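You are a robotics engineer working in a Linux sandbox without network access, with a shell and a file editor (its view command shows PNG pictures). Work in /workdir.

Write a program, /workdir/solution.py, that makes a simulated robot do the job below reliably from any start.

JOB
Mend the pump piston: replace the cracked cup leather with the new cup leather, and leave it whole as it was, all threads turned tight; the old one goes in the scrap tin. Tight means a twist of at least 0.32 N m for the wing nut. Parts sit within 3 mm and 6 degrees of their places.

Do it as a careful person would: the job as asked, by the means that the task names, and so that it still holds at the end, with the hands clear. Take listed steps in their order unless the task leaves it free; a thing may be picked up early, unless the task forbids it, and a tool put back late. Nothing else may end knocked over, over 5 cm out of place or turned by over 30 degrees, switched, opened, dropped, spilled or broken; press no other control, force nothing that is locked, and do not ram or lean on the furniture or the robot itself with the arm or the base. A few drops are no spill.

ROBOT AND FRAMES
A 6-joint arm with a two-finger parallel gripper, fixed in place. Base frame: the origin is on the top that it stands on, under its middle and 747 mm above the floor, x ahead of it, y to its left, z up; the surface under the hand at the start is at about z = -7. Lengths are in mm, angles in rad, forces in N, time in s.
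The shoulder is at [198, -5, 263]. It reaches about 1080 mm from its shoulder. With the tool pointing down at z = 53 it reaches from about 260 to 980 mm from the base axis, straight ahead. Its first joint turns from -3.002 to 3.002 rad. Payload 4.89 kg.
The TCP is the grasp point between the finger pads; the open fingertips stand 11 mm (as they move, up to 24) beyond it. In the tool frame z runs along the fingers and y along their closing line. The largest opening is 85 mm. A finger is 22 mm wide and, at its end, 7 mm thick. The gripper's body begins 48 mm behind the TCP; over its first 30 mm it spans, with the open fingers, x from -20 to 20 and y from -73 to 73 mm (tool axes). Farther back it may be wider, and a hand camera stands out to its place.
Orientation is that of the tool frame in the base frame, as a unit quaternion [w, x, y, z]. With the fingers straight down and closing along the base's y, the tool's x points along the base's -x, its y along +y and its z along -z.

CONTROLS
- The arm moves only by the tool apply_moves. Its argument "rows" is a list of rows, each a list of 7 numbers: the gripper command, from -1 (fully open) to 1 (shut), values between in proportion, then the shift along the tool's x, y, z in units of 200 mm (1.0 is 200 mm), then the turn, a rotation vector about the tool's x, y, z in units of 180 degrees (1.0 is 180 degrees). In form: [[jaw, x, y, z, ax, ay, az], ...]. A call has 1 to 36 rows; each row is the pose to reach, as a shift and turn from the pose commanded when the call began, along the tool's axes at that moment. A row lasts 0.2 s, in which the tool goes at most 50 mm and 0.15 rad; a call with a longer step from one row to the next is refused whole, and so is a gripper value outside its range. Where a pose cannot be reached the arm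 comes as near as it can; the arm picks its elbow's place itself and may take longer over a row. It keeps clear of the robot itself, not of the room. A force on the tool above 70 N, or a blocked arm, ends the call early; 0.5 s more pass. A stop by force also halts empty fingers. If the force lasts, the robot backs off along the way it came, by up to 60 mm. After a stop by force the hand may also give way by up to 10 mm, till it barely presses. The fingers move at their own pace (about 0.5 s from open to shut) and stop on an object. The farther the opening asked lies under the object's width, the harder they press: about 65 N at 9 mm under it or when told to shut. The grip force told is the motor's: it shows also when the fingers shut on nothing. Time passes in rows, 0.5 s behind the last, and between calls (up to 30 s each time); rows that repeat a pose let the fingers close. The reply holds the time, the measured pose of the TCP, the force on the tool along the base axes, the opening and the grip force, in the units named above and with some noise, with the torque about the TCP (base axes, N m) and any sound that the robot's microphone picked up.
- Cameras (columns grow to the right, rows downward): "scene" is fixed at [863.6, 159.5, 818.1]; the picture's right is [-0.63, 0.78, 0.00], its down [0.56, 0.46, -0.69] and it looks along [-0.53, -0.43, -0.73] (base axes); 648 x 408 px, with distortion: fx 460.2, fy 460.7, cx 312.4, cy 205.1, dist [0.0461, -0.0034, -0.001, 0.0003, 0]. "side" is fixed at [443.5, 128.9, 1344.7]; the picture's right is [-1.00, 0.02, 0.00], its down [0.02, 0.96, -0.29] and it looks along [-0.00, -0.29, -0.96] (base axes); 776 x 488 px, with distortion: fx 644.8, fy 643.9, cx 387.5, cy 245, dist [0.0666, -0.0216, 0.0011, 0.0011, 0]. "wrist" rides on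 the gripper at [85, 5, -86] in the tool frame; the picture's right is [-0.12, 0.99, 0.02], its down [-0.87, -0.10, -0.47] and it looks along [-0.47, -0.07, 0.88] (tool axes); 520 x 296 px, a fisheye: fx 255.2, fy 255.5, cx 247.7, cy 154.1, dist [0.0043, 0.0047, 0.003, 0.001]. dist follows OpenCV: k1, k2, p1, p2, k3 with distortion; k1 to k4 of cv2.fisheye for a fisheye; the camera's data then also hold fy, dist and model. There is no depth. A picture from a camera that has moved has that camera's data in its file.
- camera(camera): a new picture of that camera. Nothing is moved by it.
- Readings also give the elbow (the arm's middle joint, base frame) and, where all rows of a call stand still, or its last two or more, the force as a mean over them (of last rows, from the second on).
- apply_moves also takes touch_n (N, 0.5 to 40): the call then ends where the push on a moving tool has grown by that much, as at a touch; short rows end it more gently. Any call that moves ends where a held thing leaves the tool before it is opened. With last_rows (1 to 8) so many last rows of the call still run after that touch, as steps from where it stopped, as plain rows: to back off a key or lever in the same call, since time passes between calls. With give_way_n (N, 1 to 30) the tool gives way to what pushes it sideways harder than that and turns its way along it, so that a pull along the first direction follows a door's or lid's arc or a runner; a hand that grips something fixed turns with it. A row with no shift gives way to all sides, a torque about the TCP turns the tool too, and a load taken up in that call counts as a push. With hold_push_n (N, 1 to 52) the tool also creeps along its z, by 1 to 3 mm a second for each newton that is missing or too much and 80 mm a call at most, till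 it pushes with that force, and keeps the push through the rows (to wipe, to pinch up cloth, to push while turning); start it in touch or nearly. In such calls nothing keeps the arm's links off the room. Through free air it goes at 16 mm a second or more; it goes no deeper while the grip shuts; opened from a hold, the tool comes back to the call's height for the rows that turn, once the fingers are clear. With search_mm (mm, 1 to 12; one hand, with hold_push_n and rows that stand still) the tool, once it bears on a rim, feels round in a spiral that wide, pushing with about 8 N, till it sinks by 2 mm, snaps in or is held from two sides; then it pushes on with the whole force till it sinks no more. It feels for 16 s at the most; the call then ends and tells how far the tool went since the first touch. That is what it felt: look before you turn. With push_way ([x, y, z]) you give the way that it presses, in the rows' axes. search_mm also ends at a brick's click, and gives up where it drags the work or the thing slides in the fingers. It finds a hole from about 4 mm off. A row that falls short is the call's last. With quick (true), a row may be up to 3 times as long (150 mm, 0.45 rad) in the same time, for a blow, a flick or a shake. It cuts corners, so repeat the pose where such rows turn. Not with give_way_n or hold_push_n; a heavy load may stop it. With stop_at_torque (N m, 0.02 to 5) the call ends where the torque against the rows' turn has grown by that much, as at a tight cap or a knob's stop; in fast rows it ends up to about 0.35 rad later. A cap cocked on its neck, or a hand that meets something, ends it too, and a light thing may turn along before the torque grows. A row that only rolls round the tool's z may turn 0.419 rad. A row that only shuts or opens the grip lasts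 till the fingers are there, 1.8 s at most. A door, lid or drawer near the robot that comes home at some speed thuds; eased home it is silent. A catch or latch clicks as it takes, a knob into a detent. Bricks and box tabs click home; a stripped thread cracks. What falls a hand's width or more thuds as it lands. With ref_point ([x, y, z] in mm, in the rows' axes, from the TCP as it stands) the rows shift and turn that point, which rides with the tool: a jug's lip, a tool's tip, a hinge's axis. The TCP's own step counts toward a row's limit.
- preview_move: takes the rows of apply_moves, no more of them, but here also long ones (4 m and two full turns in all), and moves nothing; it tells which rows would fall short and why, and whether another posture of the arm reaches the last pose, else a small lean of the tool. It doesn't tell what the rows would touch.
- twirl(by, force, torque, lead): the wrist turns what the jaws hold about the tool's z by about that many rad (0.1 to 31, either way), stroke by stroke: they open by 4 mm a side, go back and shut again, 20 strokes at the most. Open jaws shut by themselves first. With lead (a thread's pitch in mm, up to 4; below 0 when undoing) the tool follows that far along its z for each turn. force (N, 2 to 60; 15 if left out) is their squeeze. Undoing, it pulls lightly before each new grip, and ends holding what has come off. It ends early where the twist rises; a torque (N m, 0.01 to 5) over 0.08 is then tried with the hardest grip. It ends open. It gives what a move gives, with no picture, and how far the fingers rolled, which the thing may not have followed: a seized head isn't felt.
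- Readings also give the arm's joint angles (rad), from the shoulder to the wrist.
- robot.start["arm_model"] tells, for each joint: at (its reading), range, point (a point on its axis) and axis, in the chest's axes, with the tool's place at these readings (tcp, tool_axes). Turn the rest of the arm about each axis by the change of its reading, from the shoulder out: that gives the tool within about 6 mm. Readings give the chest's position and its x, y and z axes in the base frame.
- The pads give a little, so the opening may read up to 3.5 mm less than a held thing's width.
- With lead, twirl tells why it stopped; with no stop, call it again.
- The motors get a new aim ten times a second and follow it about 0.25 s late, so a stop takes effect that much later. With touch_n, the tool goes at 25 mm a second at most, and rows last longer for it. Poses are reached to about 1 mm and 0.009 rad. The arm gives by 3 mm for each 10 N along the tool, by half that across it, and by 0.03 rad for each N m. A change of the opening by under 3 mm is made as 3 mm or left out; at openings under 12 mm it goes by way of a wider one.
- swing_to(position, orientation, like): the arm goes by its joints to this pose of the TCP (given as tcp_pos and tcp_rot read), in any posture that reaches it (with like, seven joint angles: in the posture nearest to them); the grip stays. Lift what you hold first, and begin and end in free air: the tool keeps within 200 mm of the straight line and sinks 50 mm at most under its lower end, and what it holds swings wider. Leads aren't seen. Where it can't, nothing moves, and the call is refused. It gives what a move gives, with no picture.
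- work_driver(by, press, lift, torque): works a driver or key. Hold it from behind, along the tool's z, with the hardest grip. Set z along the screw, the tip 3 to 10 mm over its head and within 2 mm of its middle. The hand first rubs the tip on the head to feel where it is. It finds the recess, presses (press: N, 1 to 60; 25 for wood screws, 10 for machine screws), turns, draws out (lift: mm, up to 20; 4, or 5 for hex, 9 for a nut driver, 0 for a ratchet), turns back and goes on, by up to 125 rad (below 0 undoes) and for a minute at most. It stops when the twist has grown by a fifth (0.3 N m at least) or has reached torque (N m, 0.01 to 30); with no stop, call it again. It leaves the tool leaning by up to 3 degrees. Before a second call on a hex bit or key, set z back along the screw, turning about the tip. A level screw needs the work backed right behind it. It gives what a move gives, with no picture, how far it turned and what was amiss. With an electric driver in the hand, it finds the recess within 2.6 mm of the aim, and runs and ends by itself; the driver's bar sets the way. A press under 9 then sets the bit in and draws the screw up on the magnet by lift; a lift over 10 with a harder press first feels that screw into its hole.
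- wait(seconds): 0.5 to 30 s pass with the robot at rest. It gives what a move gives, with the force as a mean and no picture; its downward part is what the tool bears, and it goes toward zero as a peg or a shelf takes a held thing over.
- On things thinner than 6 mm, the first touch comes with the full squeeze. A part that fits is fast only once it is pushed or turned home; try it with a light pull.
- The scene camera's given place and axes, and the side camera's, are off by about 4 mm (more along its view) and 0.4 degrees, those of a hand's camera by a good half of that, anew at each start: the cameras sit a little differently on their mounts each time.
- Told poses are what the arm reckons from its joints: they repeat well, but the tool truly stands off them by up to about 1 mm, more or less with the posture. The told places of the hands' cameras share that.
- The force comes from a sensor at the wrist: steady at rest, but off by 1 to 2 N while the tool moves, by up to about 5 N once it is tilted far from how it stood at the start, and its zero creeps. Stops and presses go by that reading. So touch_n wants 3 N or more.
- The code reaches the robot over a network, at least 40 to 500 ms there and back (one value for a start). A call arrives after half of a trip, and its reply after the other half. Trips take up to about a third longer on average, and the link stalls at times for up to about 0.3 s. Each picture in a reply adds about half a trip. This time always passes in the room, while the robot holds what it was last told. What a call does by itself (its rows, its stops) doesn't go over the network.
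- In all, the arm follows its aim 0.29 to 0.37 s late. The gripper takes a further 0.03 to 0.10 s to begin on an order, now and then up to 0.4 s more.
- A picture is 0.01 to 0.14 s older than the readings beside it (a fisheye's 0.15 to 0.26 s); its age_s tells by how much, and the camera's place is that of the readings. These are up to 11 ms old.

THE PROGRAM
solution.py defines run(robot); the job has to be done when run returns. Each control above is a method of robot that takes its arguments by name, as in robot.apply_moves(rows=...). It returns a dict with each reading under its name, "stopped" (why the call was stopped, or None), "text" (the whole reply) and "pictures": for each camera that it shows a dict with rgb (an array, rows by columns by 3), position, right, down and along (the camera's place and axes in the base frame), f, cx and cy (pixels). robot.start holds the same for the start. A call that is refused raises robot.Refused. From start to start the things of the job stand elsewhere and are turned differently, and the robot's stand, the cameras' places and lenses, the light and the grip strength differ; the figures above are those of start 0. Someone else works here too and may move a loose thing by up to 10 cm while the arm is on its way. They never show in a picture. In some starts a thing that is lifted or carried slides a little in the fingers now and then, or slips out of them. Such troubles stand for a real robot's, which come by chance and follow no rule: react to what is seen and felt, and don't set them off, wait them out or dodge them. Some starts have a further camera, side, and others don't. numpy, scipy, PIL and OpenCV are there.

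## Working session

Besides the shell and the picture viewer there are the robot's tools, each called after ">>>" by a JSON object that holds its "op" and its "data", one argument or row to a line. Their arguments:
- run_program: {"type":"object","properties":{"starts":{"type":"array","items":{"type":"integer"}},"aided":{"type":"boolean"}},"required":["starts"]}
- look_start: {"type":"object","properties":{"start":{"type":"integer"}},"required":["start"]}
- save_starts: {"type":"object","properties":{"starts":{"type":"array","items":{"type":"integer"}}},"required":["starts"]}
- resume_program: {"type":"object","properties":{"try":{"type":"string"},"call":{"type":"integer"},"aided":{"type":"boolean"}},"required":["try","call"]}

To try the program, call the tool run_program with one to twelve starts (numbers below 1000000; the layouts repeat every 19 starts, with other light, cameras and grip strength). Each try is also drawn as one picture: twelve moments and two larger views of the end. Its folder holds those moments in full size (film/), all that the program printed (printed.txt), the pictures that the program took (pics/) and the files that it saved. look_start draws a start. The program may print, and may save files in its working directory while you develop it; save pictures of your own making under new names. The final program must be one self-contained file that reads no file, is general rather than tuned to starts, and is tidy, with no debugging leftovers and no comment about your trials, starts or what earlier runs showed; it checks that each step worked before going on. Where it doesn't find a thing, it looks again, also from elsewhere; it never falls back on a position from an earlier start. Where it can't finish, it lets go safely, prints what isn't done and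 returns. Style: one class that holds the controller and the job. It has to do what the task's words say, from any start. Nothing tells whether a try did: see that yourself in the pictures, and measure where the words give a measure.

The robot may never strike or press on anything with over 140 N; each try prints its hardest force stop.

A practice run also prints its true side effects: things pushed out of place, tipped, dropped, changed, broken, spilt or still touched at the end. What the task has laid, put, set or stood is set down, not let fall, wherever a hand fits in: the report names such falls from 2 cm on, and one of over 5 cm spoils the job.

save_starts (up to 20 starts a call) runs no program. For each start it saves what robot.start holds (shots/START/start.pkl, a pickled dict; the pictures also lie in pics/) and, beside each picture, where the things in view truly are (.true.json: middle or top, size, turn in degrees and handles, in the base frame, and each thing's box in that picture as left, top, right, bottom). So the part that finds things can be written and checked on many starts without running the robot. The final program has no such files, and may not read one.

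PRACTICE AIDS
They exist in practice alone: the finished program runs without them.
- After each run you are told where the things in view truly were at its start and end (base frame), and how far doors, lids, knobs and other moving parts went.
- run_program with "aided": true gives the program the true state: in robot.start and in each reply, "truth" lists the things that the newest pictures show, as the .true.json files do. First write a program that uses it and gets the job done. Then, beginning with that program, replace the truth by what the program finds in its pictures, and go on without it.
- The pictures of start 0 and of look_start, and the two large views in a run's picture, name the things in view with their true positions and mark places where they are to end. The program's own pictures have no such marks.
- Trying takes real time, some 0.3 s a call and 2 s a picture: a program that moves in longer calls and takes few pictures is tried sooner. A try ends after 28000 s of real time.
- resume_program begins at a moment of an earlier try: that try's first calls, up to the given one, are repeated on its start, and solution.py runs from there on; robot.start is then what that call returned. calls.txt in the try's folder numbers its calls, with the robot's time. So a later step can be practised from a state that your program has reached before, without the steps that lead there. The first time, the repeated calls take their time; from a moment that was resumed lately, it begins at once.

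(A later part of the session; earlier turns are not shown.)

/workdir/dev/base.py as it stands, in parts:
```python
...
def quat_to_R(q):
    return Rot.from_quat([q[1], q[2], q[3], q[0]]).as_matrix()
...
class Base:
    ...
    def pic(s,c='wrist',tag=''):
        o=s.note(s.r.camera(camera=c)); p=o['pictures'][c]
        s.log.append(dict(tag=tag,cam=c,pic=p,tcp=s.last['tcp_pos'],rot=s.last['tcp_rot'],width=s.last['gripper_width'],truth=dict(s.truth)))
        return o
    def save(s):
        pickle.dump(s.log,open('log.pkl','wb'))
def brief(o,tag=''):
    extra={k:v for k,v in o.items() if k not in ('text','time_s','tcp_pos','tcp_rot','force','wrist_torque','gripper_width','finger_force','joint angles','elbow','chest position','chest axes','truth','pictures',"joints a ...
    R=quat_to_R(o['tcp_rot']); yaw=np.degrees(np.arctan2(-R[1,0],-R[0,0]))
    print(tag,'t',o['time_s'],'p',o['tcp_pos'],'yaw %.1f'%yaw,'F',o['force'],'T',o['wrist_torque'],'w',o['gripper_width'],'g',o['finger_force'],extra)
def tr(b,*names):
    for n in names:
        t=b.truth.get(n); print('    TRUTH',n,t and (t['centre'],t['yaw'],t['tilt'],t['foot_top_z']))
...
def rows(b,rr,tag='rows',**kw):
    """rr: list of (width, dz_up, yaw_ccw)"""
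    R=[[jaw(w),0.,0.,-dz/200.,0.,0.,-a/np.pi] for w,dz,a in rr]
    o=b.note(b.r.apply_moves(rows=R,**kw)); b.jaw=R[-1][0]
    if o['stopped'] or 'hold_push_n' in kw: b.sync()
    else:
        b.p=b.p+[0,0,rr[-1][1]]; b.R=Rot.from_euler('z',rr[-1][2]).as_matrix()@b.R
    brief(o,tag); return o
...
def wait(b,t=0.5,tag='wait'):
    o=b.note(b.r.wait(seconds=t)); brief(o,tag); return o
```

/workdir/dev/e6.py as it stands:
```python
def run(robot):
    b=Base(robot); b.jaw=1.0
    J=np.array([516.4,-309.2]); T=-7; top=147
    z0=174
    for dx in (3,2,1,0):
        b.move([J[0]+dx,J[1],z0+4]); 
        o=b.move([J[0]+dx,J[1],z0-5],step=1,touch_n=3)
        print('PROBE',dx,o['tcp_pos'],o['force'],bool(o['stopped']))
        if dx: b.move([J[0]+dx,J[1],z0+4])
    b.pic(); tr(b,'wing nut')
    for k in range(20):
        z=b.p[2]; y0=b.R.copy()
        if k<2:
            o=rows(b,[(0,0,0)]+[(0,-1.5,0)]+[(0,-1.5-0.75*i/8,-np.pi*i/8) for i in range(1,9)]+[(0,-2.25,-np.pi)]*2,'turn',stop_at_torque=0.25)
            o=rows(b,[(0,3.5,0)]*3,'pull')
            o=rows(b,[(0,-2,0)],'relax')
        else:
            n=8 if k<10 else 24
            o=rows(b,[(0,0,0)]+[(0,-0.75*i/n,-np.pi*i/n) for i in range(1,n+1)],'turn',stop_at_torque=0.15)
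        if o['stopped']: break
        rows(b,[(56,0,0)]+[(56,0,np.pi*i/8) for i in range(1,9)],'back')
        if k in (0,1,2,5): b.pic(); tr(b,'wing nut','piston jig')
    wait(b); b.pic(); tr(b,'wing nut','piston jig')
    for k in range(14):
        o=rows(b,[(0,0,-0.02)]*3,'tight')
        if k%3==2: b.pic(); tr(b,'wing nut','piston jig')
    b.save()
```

```bash
cd /workdir; d=$(ls -d runs/* | tail -1); grep -vE "^move|^back" $d/printed.txt | head -48| cut -c1-220
```

```text
PROBE 3 [519.4, -308.7, 170.9] [-0.8, 0.3, -0.1] True
PROBE 2 [518.5, -309.2, 170.8] [-0.2, -0.6, 0.2] True
PROBE 1 [517.5, -309.9, 171.0] [0.4, 0.6, 0.6] True
PROBE 0 [516.8, -308.9, 170.9] [-0.8, 0.0, 0.6] True
    TRUTH wing nut ([593.0, -173.0, 2.0], -33.0, 120, [-12.0, 17.0])
turn t 334.4 p [517.2, -309.6, 170.8] yaw 147.6 F [0.1, 0.3, 6.0] T [-0.08, 0.11, 0.02] w 0.0 g 52.0 {'mean force': [0.01, -0.12, 5.84]}
pull t 335.8 p [516.5, -308.7, 171.8] yaw 148.0 F [-0.1, 0.8, -0.7] T [-0.11, -0.02, 0.0] w 0.0 g 51.5 {'mean force': [-0.18, 0.92, -0.48]}
relax t 336.8 p [516.7, -308.7, 170.8] yaw 148.0 F [-0.3, 0.7, 2.2] T [-0.04, 0.02, 0.0] w 0.0 g 52.2 {}
    TRUTH wing nut ([593.0, -173.0, 2.0], -33.0, 120, [-12.0, 17.0])
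    TRUTH piston jig ([515.0, -309.0, 70.0], 141.0, 0, [-7.0, 147.0])
turn t 343.6 p [517.1, -309.9, 170.9] yaw 147.7 F [1.2, -1.0, 7.5] T [-0.08, 0.06, 0.03] w 0.0 g 55.6 {'mean force': [0.19, -0.64, 7.85]}
pull t 344.9 p [516.5, -309.1, 170.8] yaw 148.1 F [0.6, 0.3, 0.6] T [-0.05, 0.04, 0.0] w 0.0 g 51.6 {'mean force': [0.72, -0.05, 1.42]}
relax t 345.9 p [516.5, -309.1, 170.8] yaw 148.1 F [0.2, 1.3, 2.9] T [-0.11, 0.1, -0.02] w 0.0 g 51.9 {}
    TRUTH wing nut ([593.0, -173.0, 2.0], -33.0, 120, [-12.0, 17.0])
    TRUTH piston jig ([515.0, -309.0, 70.0], 141.0, 0, [-7.0, 147.0])
turn t 352.0 p [516.8, -309.6, 170.7] yaw 147.8 F [0.3, -0.6, 5.4] T [-0.18, -0.03, 0.02] w 0.0 g 46.4 {}
    TRUTH wing nut ([593.0, -173.0, 2.0], -33.0, 120, [-12.0, 17.0])
    TRUTH piston jig ([515.0, -309.0, 70.0], 141.0, 0, [-7.0, 147.0])
turn t 358.0 p [516.5, -309.4, 170.7] yaw -77.8 F [0.4, -0.2, 0.7] T [-0.06, -0.01, 0.0] w 0.0 g 52.4 {'stopped': 'stopped in row 4: the held thing left the tool; the commanded pose is now the measured one'}
wait t 359.1 p [516.5, -309.4, 170.7] yaw -77.7 F [0.0, 0.5, -0.4] T [-0.06, 0.01, 0.0] w 0.0 g 52.1 {'mean force': [0.05, 0.31, -0.21]}
    TRUTH wing nut ([593.0, -173.0, 2.0], -33.0, 120, [-12.0, 17.0])
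    TRUTH piston jig ([515.0, -309.0, 70.0], 141.0, 0, [-7.0, 147.0])
tight t 360.6 p [516.5, -309.4, 170.7] yaw -78.9 F [-0.4, 0.1, -0.8] T [-0.01, -0.07, 0.0] w 0.0 g 52.1 {'mean force': [-0.27, 0.34, -0.86]}
tight t 362.0 p [516.5, -309.4, 170.7] yaw -79.9 F [-0.5, 0.1, -0.8] T [-0.01, -0.09, 0.0] w 0.0 g 52.3 {'mean force': [-0.54, 0.04, -0.72]}
tight t 363.3 p [516.5, -309.3, 170.7] yaw -81.4 F [-0.5, 0.3, 0.3] T [-0.04, -0.08, 0.0] w 0.0 g 52.0 {'mean force': [-0.22, 0.15, 0.01]}
    TRUTH wing nut ([593.0, -173.0, 2.0], -33.0, 120, [-12.0, 17.0])
    TRUTH piston jig ([515.0, -309.0, 70.0], 141.0, 0, [-7.0, 147.0])
tight t 364.9 p [516.5, -309.3, 170.7] yaw -82.5 F [0.6, 0.1, -0.3] T [-0.02, 0.07, 0.0] w 0.0 g 52.3 {'mean force': [0.67, 0.27, -0.13]}
tight t 366.2 p [516.5, -309.3, 170.7] yaw -83.4 F [0.3, -0.1, 0.2] T [0.02, 0.03, 0.0] w 0.0 g 51.8 {'mean force': [0.31, -0.13, 0.11]}
tight t 367.6 p [516.5, -309.3, 170.7] yaw -84.7 F [-0.2, -0.2, -0.3] T [0.03, -0.04, -0.01] w 0.0 g 52.0 {'mean force': [-0.02, -0.11, -0.3]}
    TRUTH wing nut ([593.0, -173.0, 2.0], -33.0, 120, [-12.0, 17.0])
    TRUTH piston jig ([515.0, -309.0, 70.0], 141.0, 0, [-7.0, 147.0])
tight t 369.1 p [516.5, -309.3, 170.7] yaw -85.8 F [0.4, -0.6, -0.4] T [0.09, 0.06, -0.01] w 0.0 g 52.2 {'mean force': [0.33, -0.43, -0.23]}
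tight t 370.5 p [516.5, -309.3, 170.7] yaw -86.8 F [-0.4, 0.2, -0.8] T [-0.02, -0.06, 0.0] w 0.0 g 52.1 {'mean force': [-0.42, -0.02, -0.66]}
tight t 371.9 p [516.5, -309.2, 170.7] yaw -88.2 F [0.2, 0.0, -0.7] T [-0.01, 0.01, -0.01] w 0.0 g 52.2 {'mean force': [0.26, 0.05, -0.54]}
    TRUTH wing nut ([593.0, -173.0, 2.0], -33.0, 120, [-12.0, 17.0])
    TRUTH piston jig ([515.0, -309.0, 70.0], 141.0, 0, [-7.0, 147.0])
tight t 373.4 p [516.5, -309.2, 170.7] yaw -89.2 F [-0.2, -0.5, -0.1] T [0.07, -0.04, -0.01] w 0.0 g 51.9 {'mean force': [0.14, -0.33, -0.57]}
tight t 374.7 p [516.5, -309.2, 170.7] yaw -90.2 F [0.4, 0.3, -0.5] T [-0.02, 0.05, 0.0] w 0.0 g 52.3 {'mean force': [0.34, 0.22, -0.48]}
tight t 376.1 p [516.5, -309.2, 170.7] yaw -91.8 F [-0.2, 0.2, -0.3] T [-0.03, -0.05, -0.01] w 0.0 g 51.9 {'mean force': [-0.5, 0.21, -0.09]}
    TRUTH wing nut ([593.0, -173.0, 2.0], -33.0, 120, [-12.0, 17.0])
    TRUTH piston jig ([515.0, -309.0, 70.0], 141.0, 0, [-7.0, 147.0])
tight t 377.6 p [516.5, -309.1, 170.7] yaw -92.8 F [-0.7, -0.3, 0.5] T [0.04, -0.1, -0.01] w 0.0 g 52.3 {'mean force': [-0.38, -0.33, 0.63]}
tight t 379.0 p [516.5, -309.1, 170.7] yaw -93.6 F [1.1, 0.0, 0.5] T [-0.01, 0.14, 0.0] w 0.0 g 51.9 {'mean force': [0.98, 0.03, 0.4]}
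```

```bash
cd /workdir && d=$(ls -d runs/* | tail -1); head -3 $d/printed.txt | cut -c1-250; sed -n 212,223p $d/calls.txt; sed -n 212,223p runs/006_start0/calls.txt; ls $d $d/pics
```

```text
move t 315.1 p [519.2, -309.2, 177.6] yaw -32.0 F [-0.1, 0.3, -1.0] T [-0.02, 0.0, 0.01] w 0.0 g 51.6 {}
move t 317.6 p [519.4, -308.7, 170.9] yaw -32.0 F [-0.8, 0.3, -0.1] T [-0.06, -0.14, -0.01] w 0.0 g 51.8 {'stopped': "stopped in row 9: the force on the tool changed by as much as was asked; the commanded pose now lies on the row's line, as far along
PROBE 3 [519.4, -308.7, 170.9] [-0.8, 0.3, -0.1] True
212 303.2 s camera
213 304.4 s apply_moves
214 305.6 s apply_moves
215 305.7 s camera
216 307.7 s apply_moves
217 309.4 s apply_moves
218 310.8 s apply_moves
219 312.6 s apply_moves
220 313.9 s apply_moves
221 315.1 s apply_moves
222 317.6 s apply_moves
223 318.6 s apply_moves
212 304.6 s camera
213 305.9 s apply_moves
214 307.0 s apply_moves
215 307.1 s camera
216 309.0 s apply_moves
217 310.7 s apply_moves
218 312.1 s apply_moves
219 314.0 s apply_moves
220 315.8 s apply_moves
221 315.9 s camera
runs/007_start0:
calls.txt
film
film.png
log.pkl
pics
printed.txt
solution.py

runs/007_start0/pics:
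270_wrist.json
270_wrist.png
276_wrist.json
276_wrist.png
281_wrist.json
281_wrist.png
284_wrist.json
284_wrist.png
288_wrist.json
288_wrist.png
292_wrist.json
292_wrist.png
296_wrist.json
296_wrist.png
300_wrist.json
300_wrist.png
304_wrist.json
304_wrist.png
```

View /workdir/runs/007_start0/film.png

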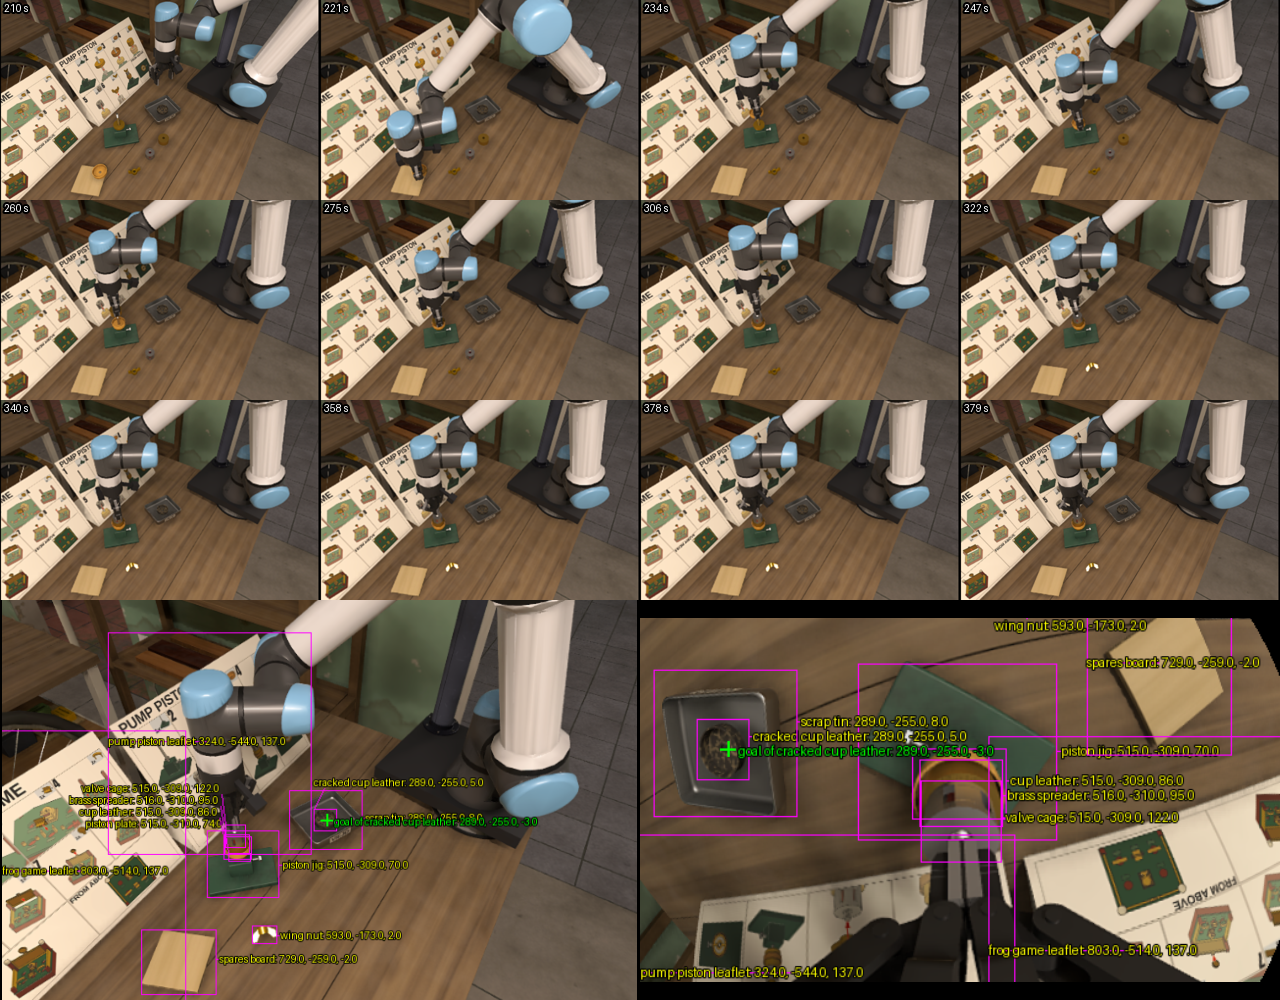

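```bash
cd /workdir && sed -i 's/    z0=174/    z0=174\n    b.move([602,-151,200]); o=b.move([*J,200]); b.pic(); tr(b,"wing nut")\n    if o["gripper_width"]<10: return/' dev/e6.py; cat dev/base.py dev/e6.py > solution.py
```

```text
(no output)
```

>>> {"op": "resume_program", "data": {
  "try": "runs/006_start0",
  "call": 218,
  "aided": true
}}

```text
start 0: the program ran to its end; ended at 442 s after 68 calls; force stops 0; side effects: pp nut is still touched; picture: runs/008_start0/film.png
truly, at the start (base frame, mm): piston jig middle [516.0, -309.0, 70.0], turned 141.0 degrees; piston plate middle [516.0, -309.0, 74.0], turned 141.0 degrees; cup leather middle [686.0, -250.0, 10.0], turned 169.0 degrees; brass spreader middle [516.0, -309.0, 95.0], turned 141.0 degrees; valve cage middle [516.0, -309.0, 122.0], turned 141.0 degrees; wing nut middle [516.0, -309.0, 149.0], turned 141.0 degrees; cracked cup leather middle [516.0, -309.0, 86.0], turned 141.0 degrees; scrap tin top [289.0, -255.0, -3.0], turned 163.0 degrees; pump piston leaflet middle [324.0, -544.0, 137.0], turned -175.0 degrees; scrap tin middle [289.0, -255.0, 8.0], turned 163.0 degrees
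truly, at the end (base frame, mm): piston jig middle [516.0, -309.0, 70.0], turned 138.0 degrees; piston plate middle [516.0, -308.0, 74.0], turned 136.0 degrees; cup leather middle [516.0, -309.0, 86.0], turned 166.0 degrees; brass spreader middle [517.0, -310.0, 95.0], turned 137.0 degrees; valve cage middle [516.0, -310.0, 122.0], turned 131.0 degrees; wing nut middle [516.0, -309.0, 149.0], turned 150.0 degrees; cracked cup leather middle [289.0, -255.0, 5.0], turned 65.0 degrees; scrap tin top [289.0, -255.0, -3.0], turned 163.0 degrees; spares board middle [729.0, -259.0, -2.0], turned -150.0 degrees; scrap tin middle [289.0, -255.0, 8.0], turned 163.0 degrees; pump piston leaflet middle [324.0, -544.0, 137.0], turned -175.0 degrees; frog game leaflet middle [803.0, -514.0, 137.0], turned -174.0 degrees
8.1, 166.3] yaw 161.6 F [-0.2, 0.6, 0.3] T [-0.08, 0.06, 0.31] w 19.1 g 64.6 {'mean force': [-0.08, 0.49, 0.24]}
tight t 424.8 p [515.5, -308.1, 166.3] yaw 160.5 F [-0.5, 1.0, 0.1] T [-0.14, 0.02, 0.38] w 19.1 g 64.2 {'mean force': [-0.39, 0.23, -0.13]}
tight t 426.2 p [515.6, -308.1, 166.3] yaw 159.5 F [-0.1, 0.0, -0.4] T [0.03, -0.08, 0.42] w 19.1 g 65.3 {'mean force': [-0.3, 0.13, -0.29]}
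    TRUTH wing nut ([516.0, -309.0, 149.0], 160.0, 0, [136.0, 162.0])
    TRUTH piston jig ([516.0, -309.0, 70.0], 140.0, 0, [-7.0, 147.0])
tight t 427.7 p [515.6, -308.1, 166.3] yaw 158.6 F [0.2, -0.8, -0.6] T [-0.1, 0.06, 0.44] w 19.5 g 65.0 {'mean force': [-0.09, -0.63, -0.4]}
tight t 429.1 p [515.7, -308.1, 166.3] yaw 157.3 F [-0.9, 0.4, -0.2] T [-0.09, -0.13, 0.52] w 19.5 g 64.9 {'mean force': [-0.73, -0.27, -0.18]}
tight t 430.4 p [515.7, -308.1, 166.3] yaw 156.0 F [0.5, -0.2, -0.6] T [0.1, -0.1, 0.45] w 19.5 g 64.8 {'mean force': [0.17, 0.06, -0.25]}
    TRUTH wing nut ([516.0, -309.0, 149.0], 158.0, 0, [136.0, 162.0])
    TRUTH piston jig ([516.0, -309.0, 70.0], 140.0, 0, [-7.0, 147.0])
tight t 432.0 p [515.7, -308.1, 166.3] yaw 155.2 F [0.3, 0.2, -0.7] T [0.2, 0.04, 0.42] w 19.5 g 64.2 {'mean force': [0.24, 0.03, -0.91]}
tight t 433.3 p [515.7, -308.1, 166.3] yaw 153.8 F [0.7, 0.1, -0.8] T [-0.32, 0.22, 0.43] w 19.5 g 64.5 {'mean force': [0.43, 0.08, -0.52]}
tight t 434.7 p [515.7, -308.1, 166.3] yaw 152.8 F [0.7, -0.2, -0.1] T [-0.29, 0.24, 0.46] w 19.5 g 65.1 {'mean force': [0.51, 0.01, -0.01]}
    TRUTH wing nut ([516.0, -309.0, 149.0], 155.0, 0, [136.0, 162.0])
    TRUTH piston jig ([516.0, -309.0, 70.0], 139.0, 0, [-7.0, 147.0])
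tight t 436.2 p [515.8, -308.1, 166.3] yaw 151.4 F [0.6, -0.6, -0.2] T [0.08, 0.03, 0.3] w 19.5 g 64.4 {'mean force': [0.48, 0.18, 0.14]}
tight t 437.6 p [515.8, -308.1, 166.3] yaw 150.6 F [0.5, -0.4, 0.3] T [-0.18, 0.27, 0.42] w 19.5 g 64.4 {'mean force': [0.16, -0.02, 0.14]}
tight t 438.9 p [515.8, -308.1, 166.3] yaw 149.3 F [0.5, -0.2, -0.4] T [-0.21, 0.08, 0.42] w 19.5 g 64.3 {'mean force': [0.32, 0.39, -0.41]}
    TRUTH wing nut ([516.0, -309.0, 149.0], 152.0, 0, [136.0, 162.0])
    TRUTH piston jig ([516.0, -309.0, 70.0], 139.0, 0, [-7.0, 147.0])
tight t 440.6 p [515.9, -308.0, 166.3] yaw 148.4 F [0.1, -0.1, -0.6] T [0.07, -0.19, 0.49] w 19.5 g 65.2 {'mean force': [-0.39, -0.13, -0.29]}
tight t 441.9 p [515.9, -308.0, 166.2] yaw 146.9 F [0.4, 0.1, -0.6] T [-0.02, -0.07, 0.51] w 19.5 g 64.8 {'mean force': [0.0, 0.03, -0.15]}
```

```bash
cd /workdir; d=$(ls -d runs/* | tail -1); grep -vE "^move|^back" $d/printed.txt | head -36| cut -c1-220
```

```text
    TRUTH wing nut ([515.0, -308.0, 183.0], -32.0, 0, [171.0, 196.0])
PROBE 3 [519.3, -309.1, 176.1] [-0.6, 0.5, 0.1] True
PROBE 2 [517.1, -309.2, 174.6] [-0.7, 0.0, 0.4] True
PROBE 1 [518.6, -309.2, 175.2] [0.3, 0.3, 0.3] True
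PROBE 0 [515.9, -308.9, 176.4] [1.1, 0.2, 0.6] True
    TRUTH wing nut ([514.0, -308.0, 160.0], -32.0, 2, [147.0, 173.0])
turn t 330.2 p [515.7, -307.6, 174.0] yaw 147.7 F [-4.6, 5.2, 0.8] T [-0.1, -0.07, 0.03] w 19.1 g 64.6 {'mean force': [-4.18, 5.0, 0.59]}
pull t 331.6 p [515.7, -307.6, 174.0] yaw 147.8 F [-2.3, 2.0, -10.7] T [-0.07, -0.09, -0.04] w 19.1 g 64.5 {'mean force': [-2.29, 2.02, -9.7]}
relax t 332.5 p [515.7, -307.6, 174.0] yaw 147.8 F [-3.4, 3.1, -6.0] T [-0.03, -0.08, -0.04] w 19.1 g 64.5 {}
    TRUTH wing nut ([516.0, -309.0, 158.0], 147.0, 0, [145.0, 170.0])
    TRUTH piston jig ([516.0, -309.0, 70.0], 141.0, 0, [-7.0, 147.0])
turn t 339.8 p [515.9, -308.0, 174.4] yaw 147.6 F [-2.2, 3.3, 2.9] T [0.02, 0.0, 0.03] w 19.1 g 64.7 {'mean force': [-2.19, 3.31, 3.11]}
pull t 341.1 p [515.9, -308.1, 174.4] yaw 147.6 F [-1.2, 2.0, -4.5] T [-0.01, -0.02, -0.01] w 19.1 g 64.7 {'mean force': [-1.07, 1.86, -4.13]}
relax t 342.1 p [515.9, -308.1, 174.4] yaw 147.6 F [-2.3, 3.3, 0.4] T [0.0, 0.01, -0.02] w 19.1 g 64.5 {}
    TRUTH wing nut ([516.0, -309.0, 157.0], -33.0, 0, [144.0, 169.0])
    TRUTH piston jig ([516.0, -309.0, 70.0], 141.0, 0, [-7.0, 147.0])
turn t 348.4 p [515.6, -307.8, 174.6] yaw 148.1 F [-2.5, 4.8, 2.4] T [-0.14, 0.0, 0.03] w 19.1 g 64.5 {}
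    TRUTH wing nut ([516.0, -309.0, 156.0], 147.0, 0, [144.0, 169.0])
    TRUTH piston jig ([516.0, -309.0, 70.0], 141.0, 0, [-7.0, 147.0])
turn t 354.9 p [515.6, -307.4, 173.8] yaw 148.0 F [-3.0, 4.6, 4.3] T [-0.06, -0.06, 0.04] w 19.1 g 64.3 {}
turn t 361.1 p [515.5, -307.7, 172.7] yaw 147.7 F [-4.0, 5.2, 1.1] T [-0.09, -0.06, 0.03] w 19.1 g 64.6 {}
turn t 367.2 p [515.8, -307.8, 171.9] yaw 148.0 F [-3.0, 2.6, 0.1] T [0.01, -0.02, 0.03] w 19.1 g 64.6 {}
    TRUTH wing nut ([516.0, -309.0, 154.0], -34.0, 0, [141.0, 167.0])
    TRUTH piston jig ([516.0, -309.0, 70.0], 141.0, 0, [-7.0, 147.0])
turn t 374.1 p [515.4, -307.8, 171.2] yaw 148.2 F [-3.0, 3.7, 0.2] T [-0.1, 0.0, 0.03] w 19.5 g 65.6 {}
turn t 380.3 p [515.2, -307.8, 170.9] yaw 148.1 F [-3.9, 6.0, 2.5] T [-0.04, -0.01, 0.02] w 19.1 g 64.8 {}
turn t 386.5 p [515.3, -307.8, 169.4] yaw 147.8 F [-3.4, 2.9, 0.0] T [-0.05, -0.06, 0.02] w 19.1 g 65.0 {}
turn t 392.7 p [515.4, -307.8, 169.1] yaw 148.0 F [-3.2, 3.7, 2.8] T [-0.05, -0.05, 0.03] w 19.5 g 64.8 {}
turn t 402.0 p [515.5, -307.8, 167.7] yaw 147.8 F [-2.4, 3.1, 0.1] T [0.0, -0.1, 0.03] w 19.5 g 64.6 {}
turn t 411.4 p [515.5, -307.7, 167.2] yaw 148.1 F [-2.1, 4.5, 2.9] T [-0.13, 0.04, 0.03] w 19.5 g 64.3 {}
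turn t 420.8 p [515.5, -308.1, 166.3] yaw 161.6 F [-0.1, 1.3, 0.0] T [-0.04, 0.02, -0.31] w 19.1 g 64.0 {'stopped': 'stopped in row 24: the torque grew by the amount asked; the commanded pose is now the measured one'}
wait t 421.9 p [515.5, -308.1, 166.3] yaw 162.1 F [0.5, -0.2, 0.0] T [-0.16, -0.13, -0.18] w 19.1 g 64.3 {'mean force': [0.0, 0.86, 0.62]}
    TRUTH wing nut ([516.0, -309.0, 149.0], 161.0, 0, [136.0, 162.0])
    TRUTH piston jig ([516.0, -309.0, 70.0], 140.0, 0, [-7.0, 147.0])
tight t 423.5 p [515.5, -308.1, 166.3] yaw 161.6 F [-0.2, 0.6, 0.3] T [-0.08, 0.06, 0.31] w 19.1 g 64.6 {'mean force': [-0.08, 0.49, 0.24]}
tight t 424.8 p [515.5, -308.1, 166.3] yaw 160.5 F [-0.5, 1.0, 0.1] T [-0.14, 0.02, 0.38] w 19.1 g 64.2 {'mean force': [-0.39, 0.23, -0.13]}
```

```bash
cd /workdir && grep -n "42[0-4]\.[0-9] s" runs/008_start0/calls.txt; cat > dev/e7.py <<'E'
def run(robot):
    b=Base(robot); b.jaw=1.0
    brief(robot.start,'start')
    rows(b,[(0,-3,0),(0,-6,0),(0,-9,0),(0,-9,0),(0,-9,0)],'push'); b.pic(); tr(b,'wing nut','piston jig')
    for k in range(36):
        o=rows(b,[(0,0,-0.01 if k<20 else -0.03)],'tight')
        if k%6==5: b.pic(); tr(b,'wing nut','piston jig')
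    b.save()
E
cat dev/base.py dev/e7.py > solution.py
```

```text
266:266 420.8 s apply_moves
267:267 421.9 s wait
268:268 422.0 s camera
269:269 423.5 s apply_moves
270:270 424.8 s apply_moves
```

>>> {"op": "resume_program", "data": {
  "try": "runs/008_start0",
  "call": 267,
  "aided": true
}}

```text
start 0: the program ran to its end; ended at 460 s after 44 calls; force stops 0; side effects: pp nut is still touched; picture: runs/009_start0/film.png
truly, at the start (base frame, mm): piston jig middle [516.0, -309.0, 70.0], turned 141.0 degrees; piston plate middle [516.0, -309.0, 74.0], turned 141.0 degrees; cup leather middle [686.0, -250.0, 10.0], turned 169.0 degrees; brass spreader middle [516.0, -309.0, 95.0], turned 141.0 degrees; valve cage middle [516.0, -309.0, 122.0], turned 141.0 degrees; wing nut middle [516.0, -309.0, 149.0], turned 141.0 degrees; cracked cup leather middle [516.0, -309.0, 86.0], turned 141.0 degrees; scrap tin top [289.0, -255.0, -3.0], turned 163.0 degrees; pump piston leaflet middle [324.0, -544.0, 137.0], turned -175.0 degrees; scrap tin middle [289.0, -255.0, 8.0], turned 163.0 degrees
truly, at the end (base frame, mm): piston jig middle [512.0, -315.0, 70.0], turned 140.0 degrees; piston plate middle [512.0, -314.0, 74.0], turned 138.0 degrees; cup leather middle [512.0, -315.0, 86.0], turned 168.0 degrees; brass spreader middle [513.0, -315.0, 95.0], turned 139.0 degrees; valve cage middle [512.0, -315.0, 122.0], turned 133.0 degrees; wing nut middle [512.0, -315.0, 149.0], turned 135.0 degrees; cracked cup leather middle [289.0, -255.0, 5.0], turned 65.0 degrees; scrap tin top [289.0, -255.0, -3.0], turned 163.0 degrees; spares board middle [729.0, -259.0, -2.0], turned -150.0 degrees; scrap tin middle [289.0, -255.0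, 8.0], turned 163.0 degrees; pump piston leaflet middle [324.0, -544.0, 137.0], turned -175.0 degrees; frog game leaflet middle [803.0, -514.0, 137.0], turned -174.0 degrees
9.1 g 64.8 {}
    TRUTH wing nut ([516.0, -309.0, 149.0], 152.0, 0, [136.0, 162.0])
    TRUTH piston jig ([516.0, -309.0, 70.0], 140.0, 0, [-7.0, 147.0])
tight t 442.7 p [515.6, -308.1, 166.4] yaw 151.6 F [-4.8, 4.0, 21.5] T [0.23, 0.13, 0.04] w 19.1 g 64.4 {}
tight t 443.6 p [515.6, -308.1, 166.4] yaw 151.2 F [-5.2, 3.7, 21.6] T [0.26, 0.08, 0.04] w 19.1 g 64.6 {}
tight t 444.6 p [515.6, -308.1, 166.4] yaw 149.1 F [-5.2, 4.3, 21.6] T [0.18, 0.06, 0.04] w 19.1 g 64.6 {}
tight t 445.6 p [515.6, -308.1, 166.4] yaw 147.7 F [-4.4, 5.6, 21.7] T [0.0, 0.16, 0.04] w 19.1 g 64.8 {}
tight t 446.5 p [515.7, -308.1, 166.3] yaw 146.0 F [-5.1, 4.6, 22.3] T [0.12, 0.07, 0.04] w 19.1 g 65.1 {}
tight t 447.5 p [515.7, -308.1, 166.3] yaw 144.0 F [-5.2, 5.7, 22.0] T [-0.03, 0.06, 0.04] w 19.1 g 64.4 {}
    TRUTH wing nut ([516.0, -309.0, 149.0], 144.0, 0, [136.0, 161.0])
    TRUTH piston jig ([516.0, -309.0, 70.0], 140.0, 0, [-7.0, 147.0])
tight t 448.6 p [515.7, -308.1, 166.3] yaw 142.7 F [-4.0, 5.2, 21.8] T [0.04, 0.24, 0.05] w 19.1 g 64.2 {}
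tight t 449.6 p [515.7, -308.1, 166.3] yaw 140.5 F [-5.1, 5.3, 21.3] T [0.04, 0.07, 0.03] w 19.1 g 64.4 {}
tight t 450.6 p [515.8, -308.1, 166.3] yaw 139.1 F [-4.8, 5.4, 21.4] T [0.01, 0.11, 0.04] w 19.1 g 64.8 {}
tight t 451.5 p [515.8, -308.0, 166.3] yaw 137.2 F [-4.5, 5.1, 22.2] T [0.09, 0.16, 0.03] w 19.1 g 64.6 {}
tight t 452.5 p [515.7, -308.1, 166.3] yaw 136.4 F [3.2, 10.3, 20.7] T [0.04, 0.22, 0.04] w 19.1 g 64.6 {}
tight t 453.4 p [515.7, -308.2, 166.3] yaw 136.4 F [2.8, 10.1, 21.0] T [0.05, 0.14, 0.03] w 19.1 g 64.7 {}
    TRUTH wing nut ([516.0, -309.0, 149.0], 136.0, 0, [136.0, 161.0])
    TRUTH piston jig ([516.0, -309.0, 70.0], 140.0, 0, [-7.0, 147.0])
tight t 454.6 p [515.5, -308.3, 166.2] yaw 136.1 F [5.8, 11.6, 20.5] T [0.09, 0.13, 0.04] w 19.1 g 64.9 {}
tight t 455.5 p [514.9, -309.8, 166.0] yaw 135.9 F [7.1, 9.2, 21.3] T [0.1, 0.1, -0.01] w 19.1 g 64.7 {}
tight t 456.5 p [514.5, -310.3, 166.0] yaw 135.7 F [7.8, 10.0, 21.1] T [-0.03, -0.06, 0.04] w 19.1 g 64.7 {}
tight t 457.5 p [513.7, -311.4, 165.7] yaw 135.6 F [9.5, 9.5, 20.8] T [-0.06, 0.05, 0.0] w 19.1 g 64.2 {}
tight t 458.4 p [512.6, -312.9, 166.1] yaw 135.3 F [8.9, 8.9, 21.6] T [-0.03, 0.08, 0.01] w 19.1 g 64.4 {}
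tight t 459.4 p [511.2, -313.7, 165.8] yaw 135.0 F [9.0, 6.5, 18.4] T [-0.06, -0.06, 0.05] w 19.1 g 64.7 {}
    TRUTH wing nut ([512.0, -315.0, 149.0], 135.0, 0, [136.0, 161.0])
    TRUTH piston jig ([512.0, -315.0, 70.0], 140.0, 0, [-7.0, 147.0])
```

```bash
cd /workdir; d=$(ls -d runs/* | tail -1); grep -vE "^move|^back" $d/printed.txt | head -24| cut -c1-220
```

```text
start t 421.9 p [515.4, -308.1, 166.5] yaw 162.1 F [0.5, -0.2, 0.0] T [-0.16, -0.13, -0.18] w 19.1 g 64.7 {'mean force': [0.0, 0.86, 0.62], 'arm_model': {'at': [-1.60361, -0.16912, 0.0, 1.95791, 1.78792, 1.5701, -1.60483
push t 423.7 p [515.4, -308.1, 166.5] yaw 162.4 F [-4.8, 5.6, 22.8] T [0.08, 0.2, -0.04] w 19.1 g 64.9 {'mean force': [-4.65, 5.17, 22.01]}
    TRUTH wing nut ([516.0, -309.0, 149.0], 161.0, 0, [136.0, 162.0])
    TRUTH piston jig ([516.0, -309.0, 70.0], 140.0, 0, [-7.0, 147.0])
tight t 424.8 p [515.4, -308.1, 166.5] yaw 162.1 F [-4.3, 5.2, 22.4] T [0.09, 0.2, 0.04] w 19.1 g 64.3 {}
tight t 425.8 p [515.4, -308.1, 166.4] yaw 161.4 F [-4.7, 5.3, 22.4] T [0.06, 0.13, 0.04] w 19.1 g 64.6 {}
tight t 426.8 p [515.4, -308.1, 166.4] yaw 160.8 F [-4.5, 5.3, 22.4] T [0.05, 0.16, 0.04] w 19.1 g 64.6 {}
tight t 427.7 p [515.4, -308.1, 166.4] yaw 160.1 F [-4.6, 5.3, 22.2] T [0.06, 0.16, 0.04] w 19.1 g 64.6 {}
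tight t 428.7 p [515.4, -308.1, 166.4] yaw 159.7 F [-4.6, 5.4, 22.4] T [0.03, 0.16, 0.04] w 19.1 g 64.4 {}
tight t 429.6 p [515.4, -308.1, 166.4] yaw 158.8 F [-4.1, 4.7, 22.6] T [0.13, 0.23, 0.04] w 19.1 g 64.3 {}
    TRUTH wing nut ([516.0, -309.0, 149.0], 159.0, 0, [136.0, 162.0])
    TRUTH piston jig ([516.0, -309.0, 70.0], 140.0, 0, [-7.0, 147.0])
tight t 430.8 p [515.5, -308.1, 166.4] yaw 158.4 F [-4.0, 4.7, 22.0] T [0.12, 0.24, 0.04] w 19.1 g 65.4 {}
tight t 431.7 p [515.5, -308.1, 166.4] yaw 158.0 F [-4.1, 4.6, 22.2] T [0.13, 0.23, 0.04] w 19.1 g 64.5 {}
tight t 432.7 p [515.5, -308.1, 166.4] yaw 157.0 F [-4.4, 4.5, 22.4] T [0.17, 0.17, 0.05] w 19.1 g 64.4 {}
tight t 433.7 p [515.5, -308.1, 166.4] yaw 156.7 F [-4.2, 4.5, 22.0] T [0.17, 0.2, 0.05] w 19.1 g 65.0 {}
tight t 434.6 p [515.5, -308.1, 166.4] yaw 156.3 F [-4.5, 4.4, 22.1] T [0.18, 0.17, 0.05] w 19.1 g 64.2 {}
tight t 435.6 p [515.5, -308.1, 166.4] yaw 155.4 F [-5.2, 4.2, 21.8] T [0.2, 0.05, 0.04] w 19.1 g 64.8 {}
    TRUTH wing nut ([516.0, -309.0, 149.0], 155.0, 0, [136.0, 162.0])
    TRUTH piston jig ([516.0, -309.0, 70.0], 140.0, 0, [-7.0, 147.0])
tight t 436.7 p [515.5, -308.1, 166.4] yaw 155.0 F [-6.0, 4.4, 21.7] T [0.18, -0.05, 0.04] w 19.1 g 64.6 {}
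tight t 437.7 p [515.5, -308.1, 166.4] yaw 154.6 F [-5.7, 4.3, 21.9] T [0.2, -0.01, 0.04] w 19.1 g 64.8 {}
tight t 438.6 p [515.6, -308.1, 166.4] yaw 153.8 F [-5.3, 4.3, 21.4] T [0.21, 0.05, 0.05] w 19.1 g 64.4 {}
tight t 439.6 p [515.6, -308.1, 166.4] yaw 153.3 F [-5.1, 3.9, 21.2] T [0.24, 0.08, 0.04] w 19.1 g 65.0 {}
```

```bash
cd /workdir && cat >> dev/base.py <<'E'
_brief=brief
def brief(o,tag=''):
    _brief(o,tag)
    for l in o['text'].split('\n'):
        if ':' not in l and l.strip(): print('      TEXT',l)
E
cat > dev/e7.py <<'E'
def run(robot):
    b=Base(robot); b.jaw=1.0
    print(robot.start['text'])
    for k in range(3): wait(b)
    for k in range(6):
        o=rows(b,[(0,-1.5,0)],'push'); 
        wait(b)
    print(o['text'])
    for k in range(4):
        o=rows(b,[(0,0,-0.02)],'tight')
    for k in range(6):
        o=rows(b,[(0,1.5,-0.01)],'unpush'); 
    for k in range(4):
        o=rows(b,[(0,0,-0.02)],'tight')
    b.pic(); tr(b,'wing nut','piston jig')
    b.save()
E
cat dev/base.py dev/e7.py > solution.py
```

```text
(no output)
```

>>> {"op": "resume_program", "data": {
  "try": "runs/008_start0",
  "call": 267,
  "aided": true
}}

```text
start 0: the program ran to its end; ended at 451 s after 30 calls; force stops 0; side effects: pp nut is still touched; picture: runs/010_start0/film.png
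truly, at the start (base frame, mm): piston jig middle [516.0, -309.0, 70.0], turned 141.0 degrees; piston plate middle [516.0, -309.0, 74.0], turned 141.0 degrees; cup leather middle [686.0, -250.0, 10.0], turned 169.0 degrees; brass spreader middle [516.0, -309.0, 95.0], turned 141.0 degrees; valve cage middle [516.0, -309.0, 122.0], turned 141.0 degrees; wing nut middle [516.0, -309.0, 149.0], turned 141.0 degrees; cracked cup leather middle [516.0, -309.0, 86.0], turned 141.0 degrees; scrap tin top [289.0, -255.0, -3.0], turned 163.0 degrees; pump piston leaflet middle [324.0, -544.0, 137.0], turned -175.0 degrees; scrap tin middle [289.0, -255.0, 8.0], turned 163.0 degrees
truly, at the end (base frame, mm): piston jig middle [516.0, -309.0, 70.0], turned 140.0 degrees; piston plate middle [516.0, -309.0, 74.0], turned 138.0 degrees; cup leather middle [516.0, -309.0, 86.0], turned 168.0 degrees; brass spreader middle [517.0, -310.0, 95.0], turned 139.0 degrees; valve cage middle [517.0, -310.0, 122.0], turned 133.0 degrees; wing nut middle [516.0, -309.0, 149.0], turned 153.0 degrees; cracked cup leather middle [289.0, -255.0, 5.0], turned 65.0 degrees; scrap tin top [289.0, -255.0, -3.0], turned 163.0 degrees; spares board middle [729.0, -259.0, -2.0], turned -150.0 degrees; scrap tin middle [289.0, -255.0, 8.0], turned 163.0 degrees; pump piston leaflet middle [324.0, -544.0, 137.0], turned -175.0 degrees; frog game leaflet middle [803.0, -514.0, 137.0], turned -174.0 degrees
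.01] w 19.1 g 64.7 {}
wait t 435.5 p [515.4, -308.1, 166.5] yaw 162.4 F [-3.5, 4.3, 17.9] T [0.04, 0.15, -0.01] w 19.1 g 64.9 {'mean force': [-3.56, 4.07, 17.7]}
push t 436.5 p [515.4, -308.1, 166.5] yaw 162.4 F [-4.7, 5.4, 22.8] T [0.05, 0.15, -0.04] w 19.1 g 64.7 {}
wait t 437.6 p [515.4, -308.1, 166.5] yaw 162.4 F [-4.9, 4.8, 22.7] T [0.13, 0.11, -0.03] w 19.1 g 64.6 {'mean force': [-4.6, 5.1, 22.59]}
time_s: 436.5
tcp_pos: [515.4, -308.1, 166.5]
tcp_rot: [-0.001, 0.988, -0.153, -0.004]
force: [-4.7, 5.4, 22.8]
wrist_torque: [0.05, 0.15, -0.04]
gripper_width: 19.1
finger_force: 64.7
joint angles: [-0.84, 0.332, 0.0, 1.951, 2.278, 1.574, 2.609]
elbow: [158.0, -98.1, 665.2]
joints allow a turn about the tool's z of: [0.349, -5.585]
chest position: [-0.2, 0.1, 262.9]
chest axes: [[1.0, 0.0, 0.0004], [0.0, 1.0, -0.0002], [-0.0004, 0.0002, 1.0]]
tight t 438.6 p [515.4, -308.2, 166.4] yaw 161.1 F [-4.5, 4.6, 21.6] T [0.1, 0.09, 0.03] w 19.5 g 64.4 {}
tight t 439.5 p [515.4, -308.2, 166.4] yaw 160.2 F [-4.5, 4.5, 22.0] T [0.14, 0.13, 0.04] w 19.5 g 64.8 {}
tight t 440.5 p [515.4, -308.2, 166.4] yaw 159.0 F [-4.8, 4.4, 21.8] T [0.16, 0.11, 0.02] w 19.5 g 64.7 {}
tight t 441.5 p [515.5, -308.2, 166.3] yaw 157.7 F [-5.0, 4.4, 21.7] T [0.14, 0.06, 0.04] w 19.1 g 64.1 {}
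unpush t 442.4 p [515.5, -308.2, 166.3] yaw 157.3 F [-4.0, 3.5, 16.6] T [0.11, 0.05, 0.03] w 19.1 g 64.6 {}
unpush t 443.4 p [515.5, -308.2, 166.3] yaw 156.6 F [-3.1, 3.0, 14.2] T [0.09, 0.09, 0.04] w 19.1 g 64.8 {}
unpush t 444.4 p [515.5, -308.2, 166.3] yaw 156.2 F [-2.4, 1.7, 9.2] T [0.11, 0.0, 0.03] w 19.1 g 64.6 {}
unpush t 445.3 p [515.5, -308.2, 166.3] yaw 155.6 F [-1.6, 1.0, 6.6] T [0.09, 0.02, 0.04] w 19.1 g 65.1 {}
unpush t 446.3 p [515.5, -308.2, 166.3] yaw 154.9 F [-0.7, -0.2, 2.1] T [0.06, 0.0, 0.03] w 19.1 g 64.7 {}
unpush t 447.3 p [515.5, -308.2, 166.3] yaw 154.6 F [1.2, -0.4, -0.6] T [-0.22, 0.06, 0.15] w 19.1 g 64.3 {}
tight t 448.2 p [515.6, -308.2, 166.4] yaw 153.8 F [-0.2, -0.4, -0.8] T [0.0, -0.02, 0.41] w 19.1 g 64.0 {}
tight t 449.2 p [515.6, -308.2, 166.4] yaw 152.9 F [-0.4, -0.5, -0.4] T [0.03, -0.07, 0.43] w 19.1 g 64.5 {}
tight t 450.2 p [515.7, -308.2, 166.4] yaw 151.8 F [0.1, 0.1, -0.5] T [-0.05, 0.0, 0.49] w 19.5 g 64.3 {}
tight t 451.1 p [515.7, -308.1, 166.4] yaw 150.6 F [-0.7, -0.4, -0.6] T [0.05, -0.07, 0.47] w 19.5 g 64.4 {}
    TRUTH wing nut ([516.0, -309.0, 149.0], 153.0, 0, [136.0, 162.0])
    TRUTH piston jig ([516.0, -309.0, 70.0], 140.0, 0, [-7.0, 147.0])
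```

```bash
cd /workdir; d=$(ls -d runs/* | tail -1); grep -vE "^move|^back" $d/printed.txt | head -30| cut -c1-220
```

```text
time_s: 421.9
tcp_pos: [515.4, -308.1, 166.5]
tcp_rot: [0.0, 0.988, -0.156, -0.003]
force: [0.5, -0.2, 0.0]
mean force: [0.0, 0.86, 0.62]
wrist_torque: [-0.16, -0.13, -0.18]
gripper_width: 19.1
finger_force: 64.7
joint angles: [-0.84, 0.332, 0.0, 1.951, 2.278, 1.574, 2.616]
elbow: [156.8, -98.0, 665.0]
chest position: [-0.1, 0.0, 262.9]
chest axes: [[1.0, 0.0, 0.0], [0.0, 1.0, 0.0], [0.0, 0.0, 1.0]]
wait t 423.0 p [515.4, -308.1, 166.5] yaw 162.1 F [0.7, 0.7, 0.1] T [-0.12, -0.02, -0.14] w 19.1 g 64.3 {'mean force': [0.06, 0.59, 0.65]}
wait t 424.1 p [515.4, -308.1, 166.5] yaw 162.2 F [0.2, 0.8, 0.2] T [-0.32, 0.04, -0.02] w 19.1 g 64.4 {'mean force': [0.06, 0.52, 0.61]}
wait t 425.2 p [515.4, -308.1, 166.5] yaw 162.3 F [0.1, 0.3, 0.3] T [0.05, -0.19, -0.17] w 19.1 g 64.7 {'mean force': [0.07, 0.49, 0.7]}
push t 426.2 p [515.4, -308.1, 166.5] yaw 162.4 F [-0.4, 0.8, 2.6] T [-0.1, 0.04, -0.03] w 19.1 g 65.2 {}
wait t 427.3 p [515.4, -308.1, 166.5] yaw 162.4 F [-0.2, 0.9, 3.0] T [-0.07, 0.05, -0.02] w 19.1 g 64.8 {'mean force': [-0.4, 0.95, 2.96]}
push t 428.2 p [515.4, -308.1, 166.5] yaw 162.4 F [-1.4, 1.8, 7.6] T [-0.03, 0.03, 0.0] w 19.1 g 64.7 {}
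wait t 429.3 p [515.4, -308.1, 166.5] yaw 162.4 F [-1.9, 2.2, 7.6] T [-0.05, -0.04, -0.01] w 19.1 g 65.0 {'mean force': [-1.43, 1.98, 7.91]}
push t 430.3 p [515.4, -308.1, 166.5] yaw 162.4 F [-2.0, 2.7, 10.9] T [0.04, 0.11, -0.02] w 19.1 g 64.3 {}
wait t 431.4 p [515.4, -308.1, 166.5] yaw 162.4 F [-2.0, 2.9, 10.1] T [-0.07, 0.03, -0.03] w 19.1 g 64.5 {'mean force': [-1.98, 2.52, 10.37]}
push t 432.4 p [515.4, -308.1, 166.5] yaw 162.4 F [-3.4, 3.7, 15.7] T [0.06, 0.08, -0.03] w 19.1 g 64.7 {}
wait t 433.5 p [515.4, -308.1, 166.5] yaw 162.4 F [-2.7, 3.6, 15.0] T [-0.01, 0.09, -0.03] w 19.1 g 64.1 {'mean force': [-3.03, 3.55, 15.26]}
push t 434.4 p [515.4, -308.1, 166.5] yaw 162.4 F [-3.3, 4.0, 17.6] T [0.04, 0.13, -0.01] w 19.1 g 64.7 {}
wait t 435.5 p [515.4, -308.1, 166.5] yaw 162.4 F [-3.5, 4.3, 17.9] T [0.04, 0.15, -0.01] w 19.1 g 64.9 {'mean force': [-3.56, 4.07, 17.7]}
push t 436.5 p [515.4, -308.1, 166.5] yaw 162.4 F [-4.7, 5.4, 22.8] T [0.05, 0.15, -0.04] w 19.1 g 64.7 {}
wait t 437.6 p [515.4, -308.1, 166.5] yaw 162.4 F [-4.9, 4.8, 22.7] T [0.13, 0.11, -0.03] w 19.1 g 64.6 {'mean force': [-4.6, 5.1, 22.59]}
time_s: 436.5
tcp_pos: [515.4, -308.1, 166.5]
tcp_rot: [-0.001, 0.988, -0.153, -0.004]
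```

```bash
cd /workdir && cat >> dev/base.py <<'E'
def _brief(o,tag=''):
    extra={k:(v[:60] if isinstance(v,str) and k=='stopped' else v) for k,v in o.items() if k not in ('text','time_s','tcp_pos','tcp_rot','force','wrist_torque','gripper_width','finger_force','joint angles','elbow','chest position','chest axes','truth','pictures',"joints allow a turn about the tool's z of",'mean force','arm_model') and v is not None and not k.startswith('stopped in')}
    R=quat_to_R(o['tcp_rot']); yaw=np.degrees(np.arctan2(-R[1,0],-R[0,0]))
    f=lambda v:' '.join(str(x) for x in v)
    print(tag,'p',f(o['tcp_pos']),'yaw %.1f'%yaw,'F',f(o.get('mean force',o['force'])),'T',f(o['wrist_torque']),'w',o['gripper_width'],extra or '')
E
cat > dev/e7.py <<'E'
def run(robot):
    b=Base(robot); b.jaw=1.0
    rows(b,[(56,0,0)]+[(56,-3,np.pi*i/8) for i in range(1,9)],'back')
    b.pic(); tr(b,'wing nut','piston jig')
    rows(b,[(0,0,0),(0,-3,0),(0,-6,0)],'push')
    for k in range(28):
        o=rows(b,[(0,-0.02,-0.08)],'tight')
        if o['wrist_torque'][2]>0.5: break
    b.pic(); tr(b,'wing nut','piston jig','valve cage')
    for k in range(4):
        o=rows(b,[(0,1.5,0)],'unpush'); 
    for k in range(8):
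        o=rows(b,[(0,0,0.02)],'undo')
    b.pic(); tr(b,'wing nut','piston jig')
    b.save()
E
cat dev/base.py dev/e7.py > solution.py
```

```text
(no output)
```

>>> {"op": "resume_program", "data": {
  "try": "runs/008_start0",
  "call": 267,
  "aided": true
}}

```text
start 0: the program crashed; ended at 422 s after 1 calls; force stops 0; side effects: pp nut is still touched; picture: runs/011_start0/film.png
truly, at the start (base frame, mm): piston jig middle [516.0, -309.0, 70.0], turned 141.0 degrees; piston plate middle [516.0, -309.0, 74.0], turned 141.0 degrees; cup leather middle [686.0, -250.0, 10.0], turned 169.0 degrees; brass spreader middle [516.0, -309.0, 95.0], turned 141.0 degrees; valve cage middle [516.0, -309.0, 122.0], turned 141.0 degrees; wing nut middle [516.0, -309.0, 149.0], turned 141.0 degrees; cracked cup leather middle [516.0, -309.0, 86.0], turned 141.0 degrees; scrap tin top [289.0, -255.0, -3.0], turned 163.0 degrees; pump piston leaflet middle [324.0, -544.0, 137.0], turned -175.0 degrees; scrap tin middle [289.0, -255.0, 8.0], turned 163.0 degrees
truly, at the end (base frame, mm): piston jig middle [516.0, -309.0, 70.0], turned 140.0 degrees; piston plate middle [516.0, -308.0, 74.0], turned 139.0 degrees; cup leather middle [516.0, -309.0, 86.0], turned 169.0 degrees; brass spreader middle [516.0, -310.0, 95.0], turned 140.0 degrees; valve cage middle [516.0, -310.0, 122.0], turned 134.0 degrees; wing nut middle [516.0, -309.0, 149.0], turned 161.0 degrees; cracked cup leather middle [289.0, -255.0, 5.0], turned 65.0 degrees; scrap tin top [289.0, -255.0, -3.0], turned 163.0 degrees; spares board middle [729.0, -259.0, -2.0], turned -150.0 degrees; scrap tin middle [289.0, -255.0, 8.0], turned 163.0 degrees; pump piston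 leaflet middle [324.0, -544.0, 137.0], turned -175.0 degrees; frog game leaflet middle [803.0, -514.0, 137.0], turned -174.0 degrees
Traceback (most recent call last):
  File "solution.py", line 76, in run
    rows(b,[(56,0,0)]+[(56,-3,np.pi*i/8) for i in range(1,9)],'back')
    ~~~~^^^^^^^^^^^^^^^^^^^^^^^^^^^^^^^^^^^^^^^^^^^^^^^^^^^^^^^^^^^^^
  File "solution.py", line 56, in rows
    o=b.note(b.r.apply_moves(rows=R,**kw)); b.jaw=R[-1][0]
             ~~~~~~~~~~~~~~~^^^^^^^^^^^^^
Refused: row 2 steps farther than a row can; nothing moved
```

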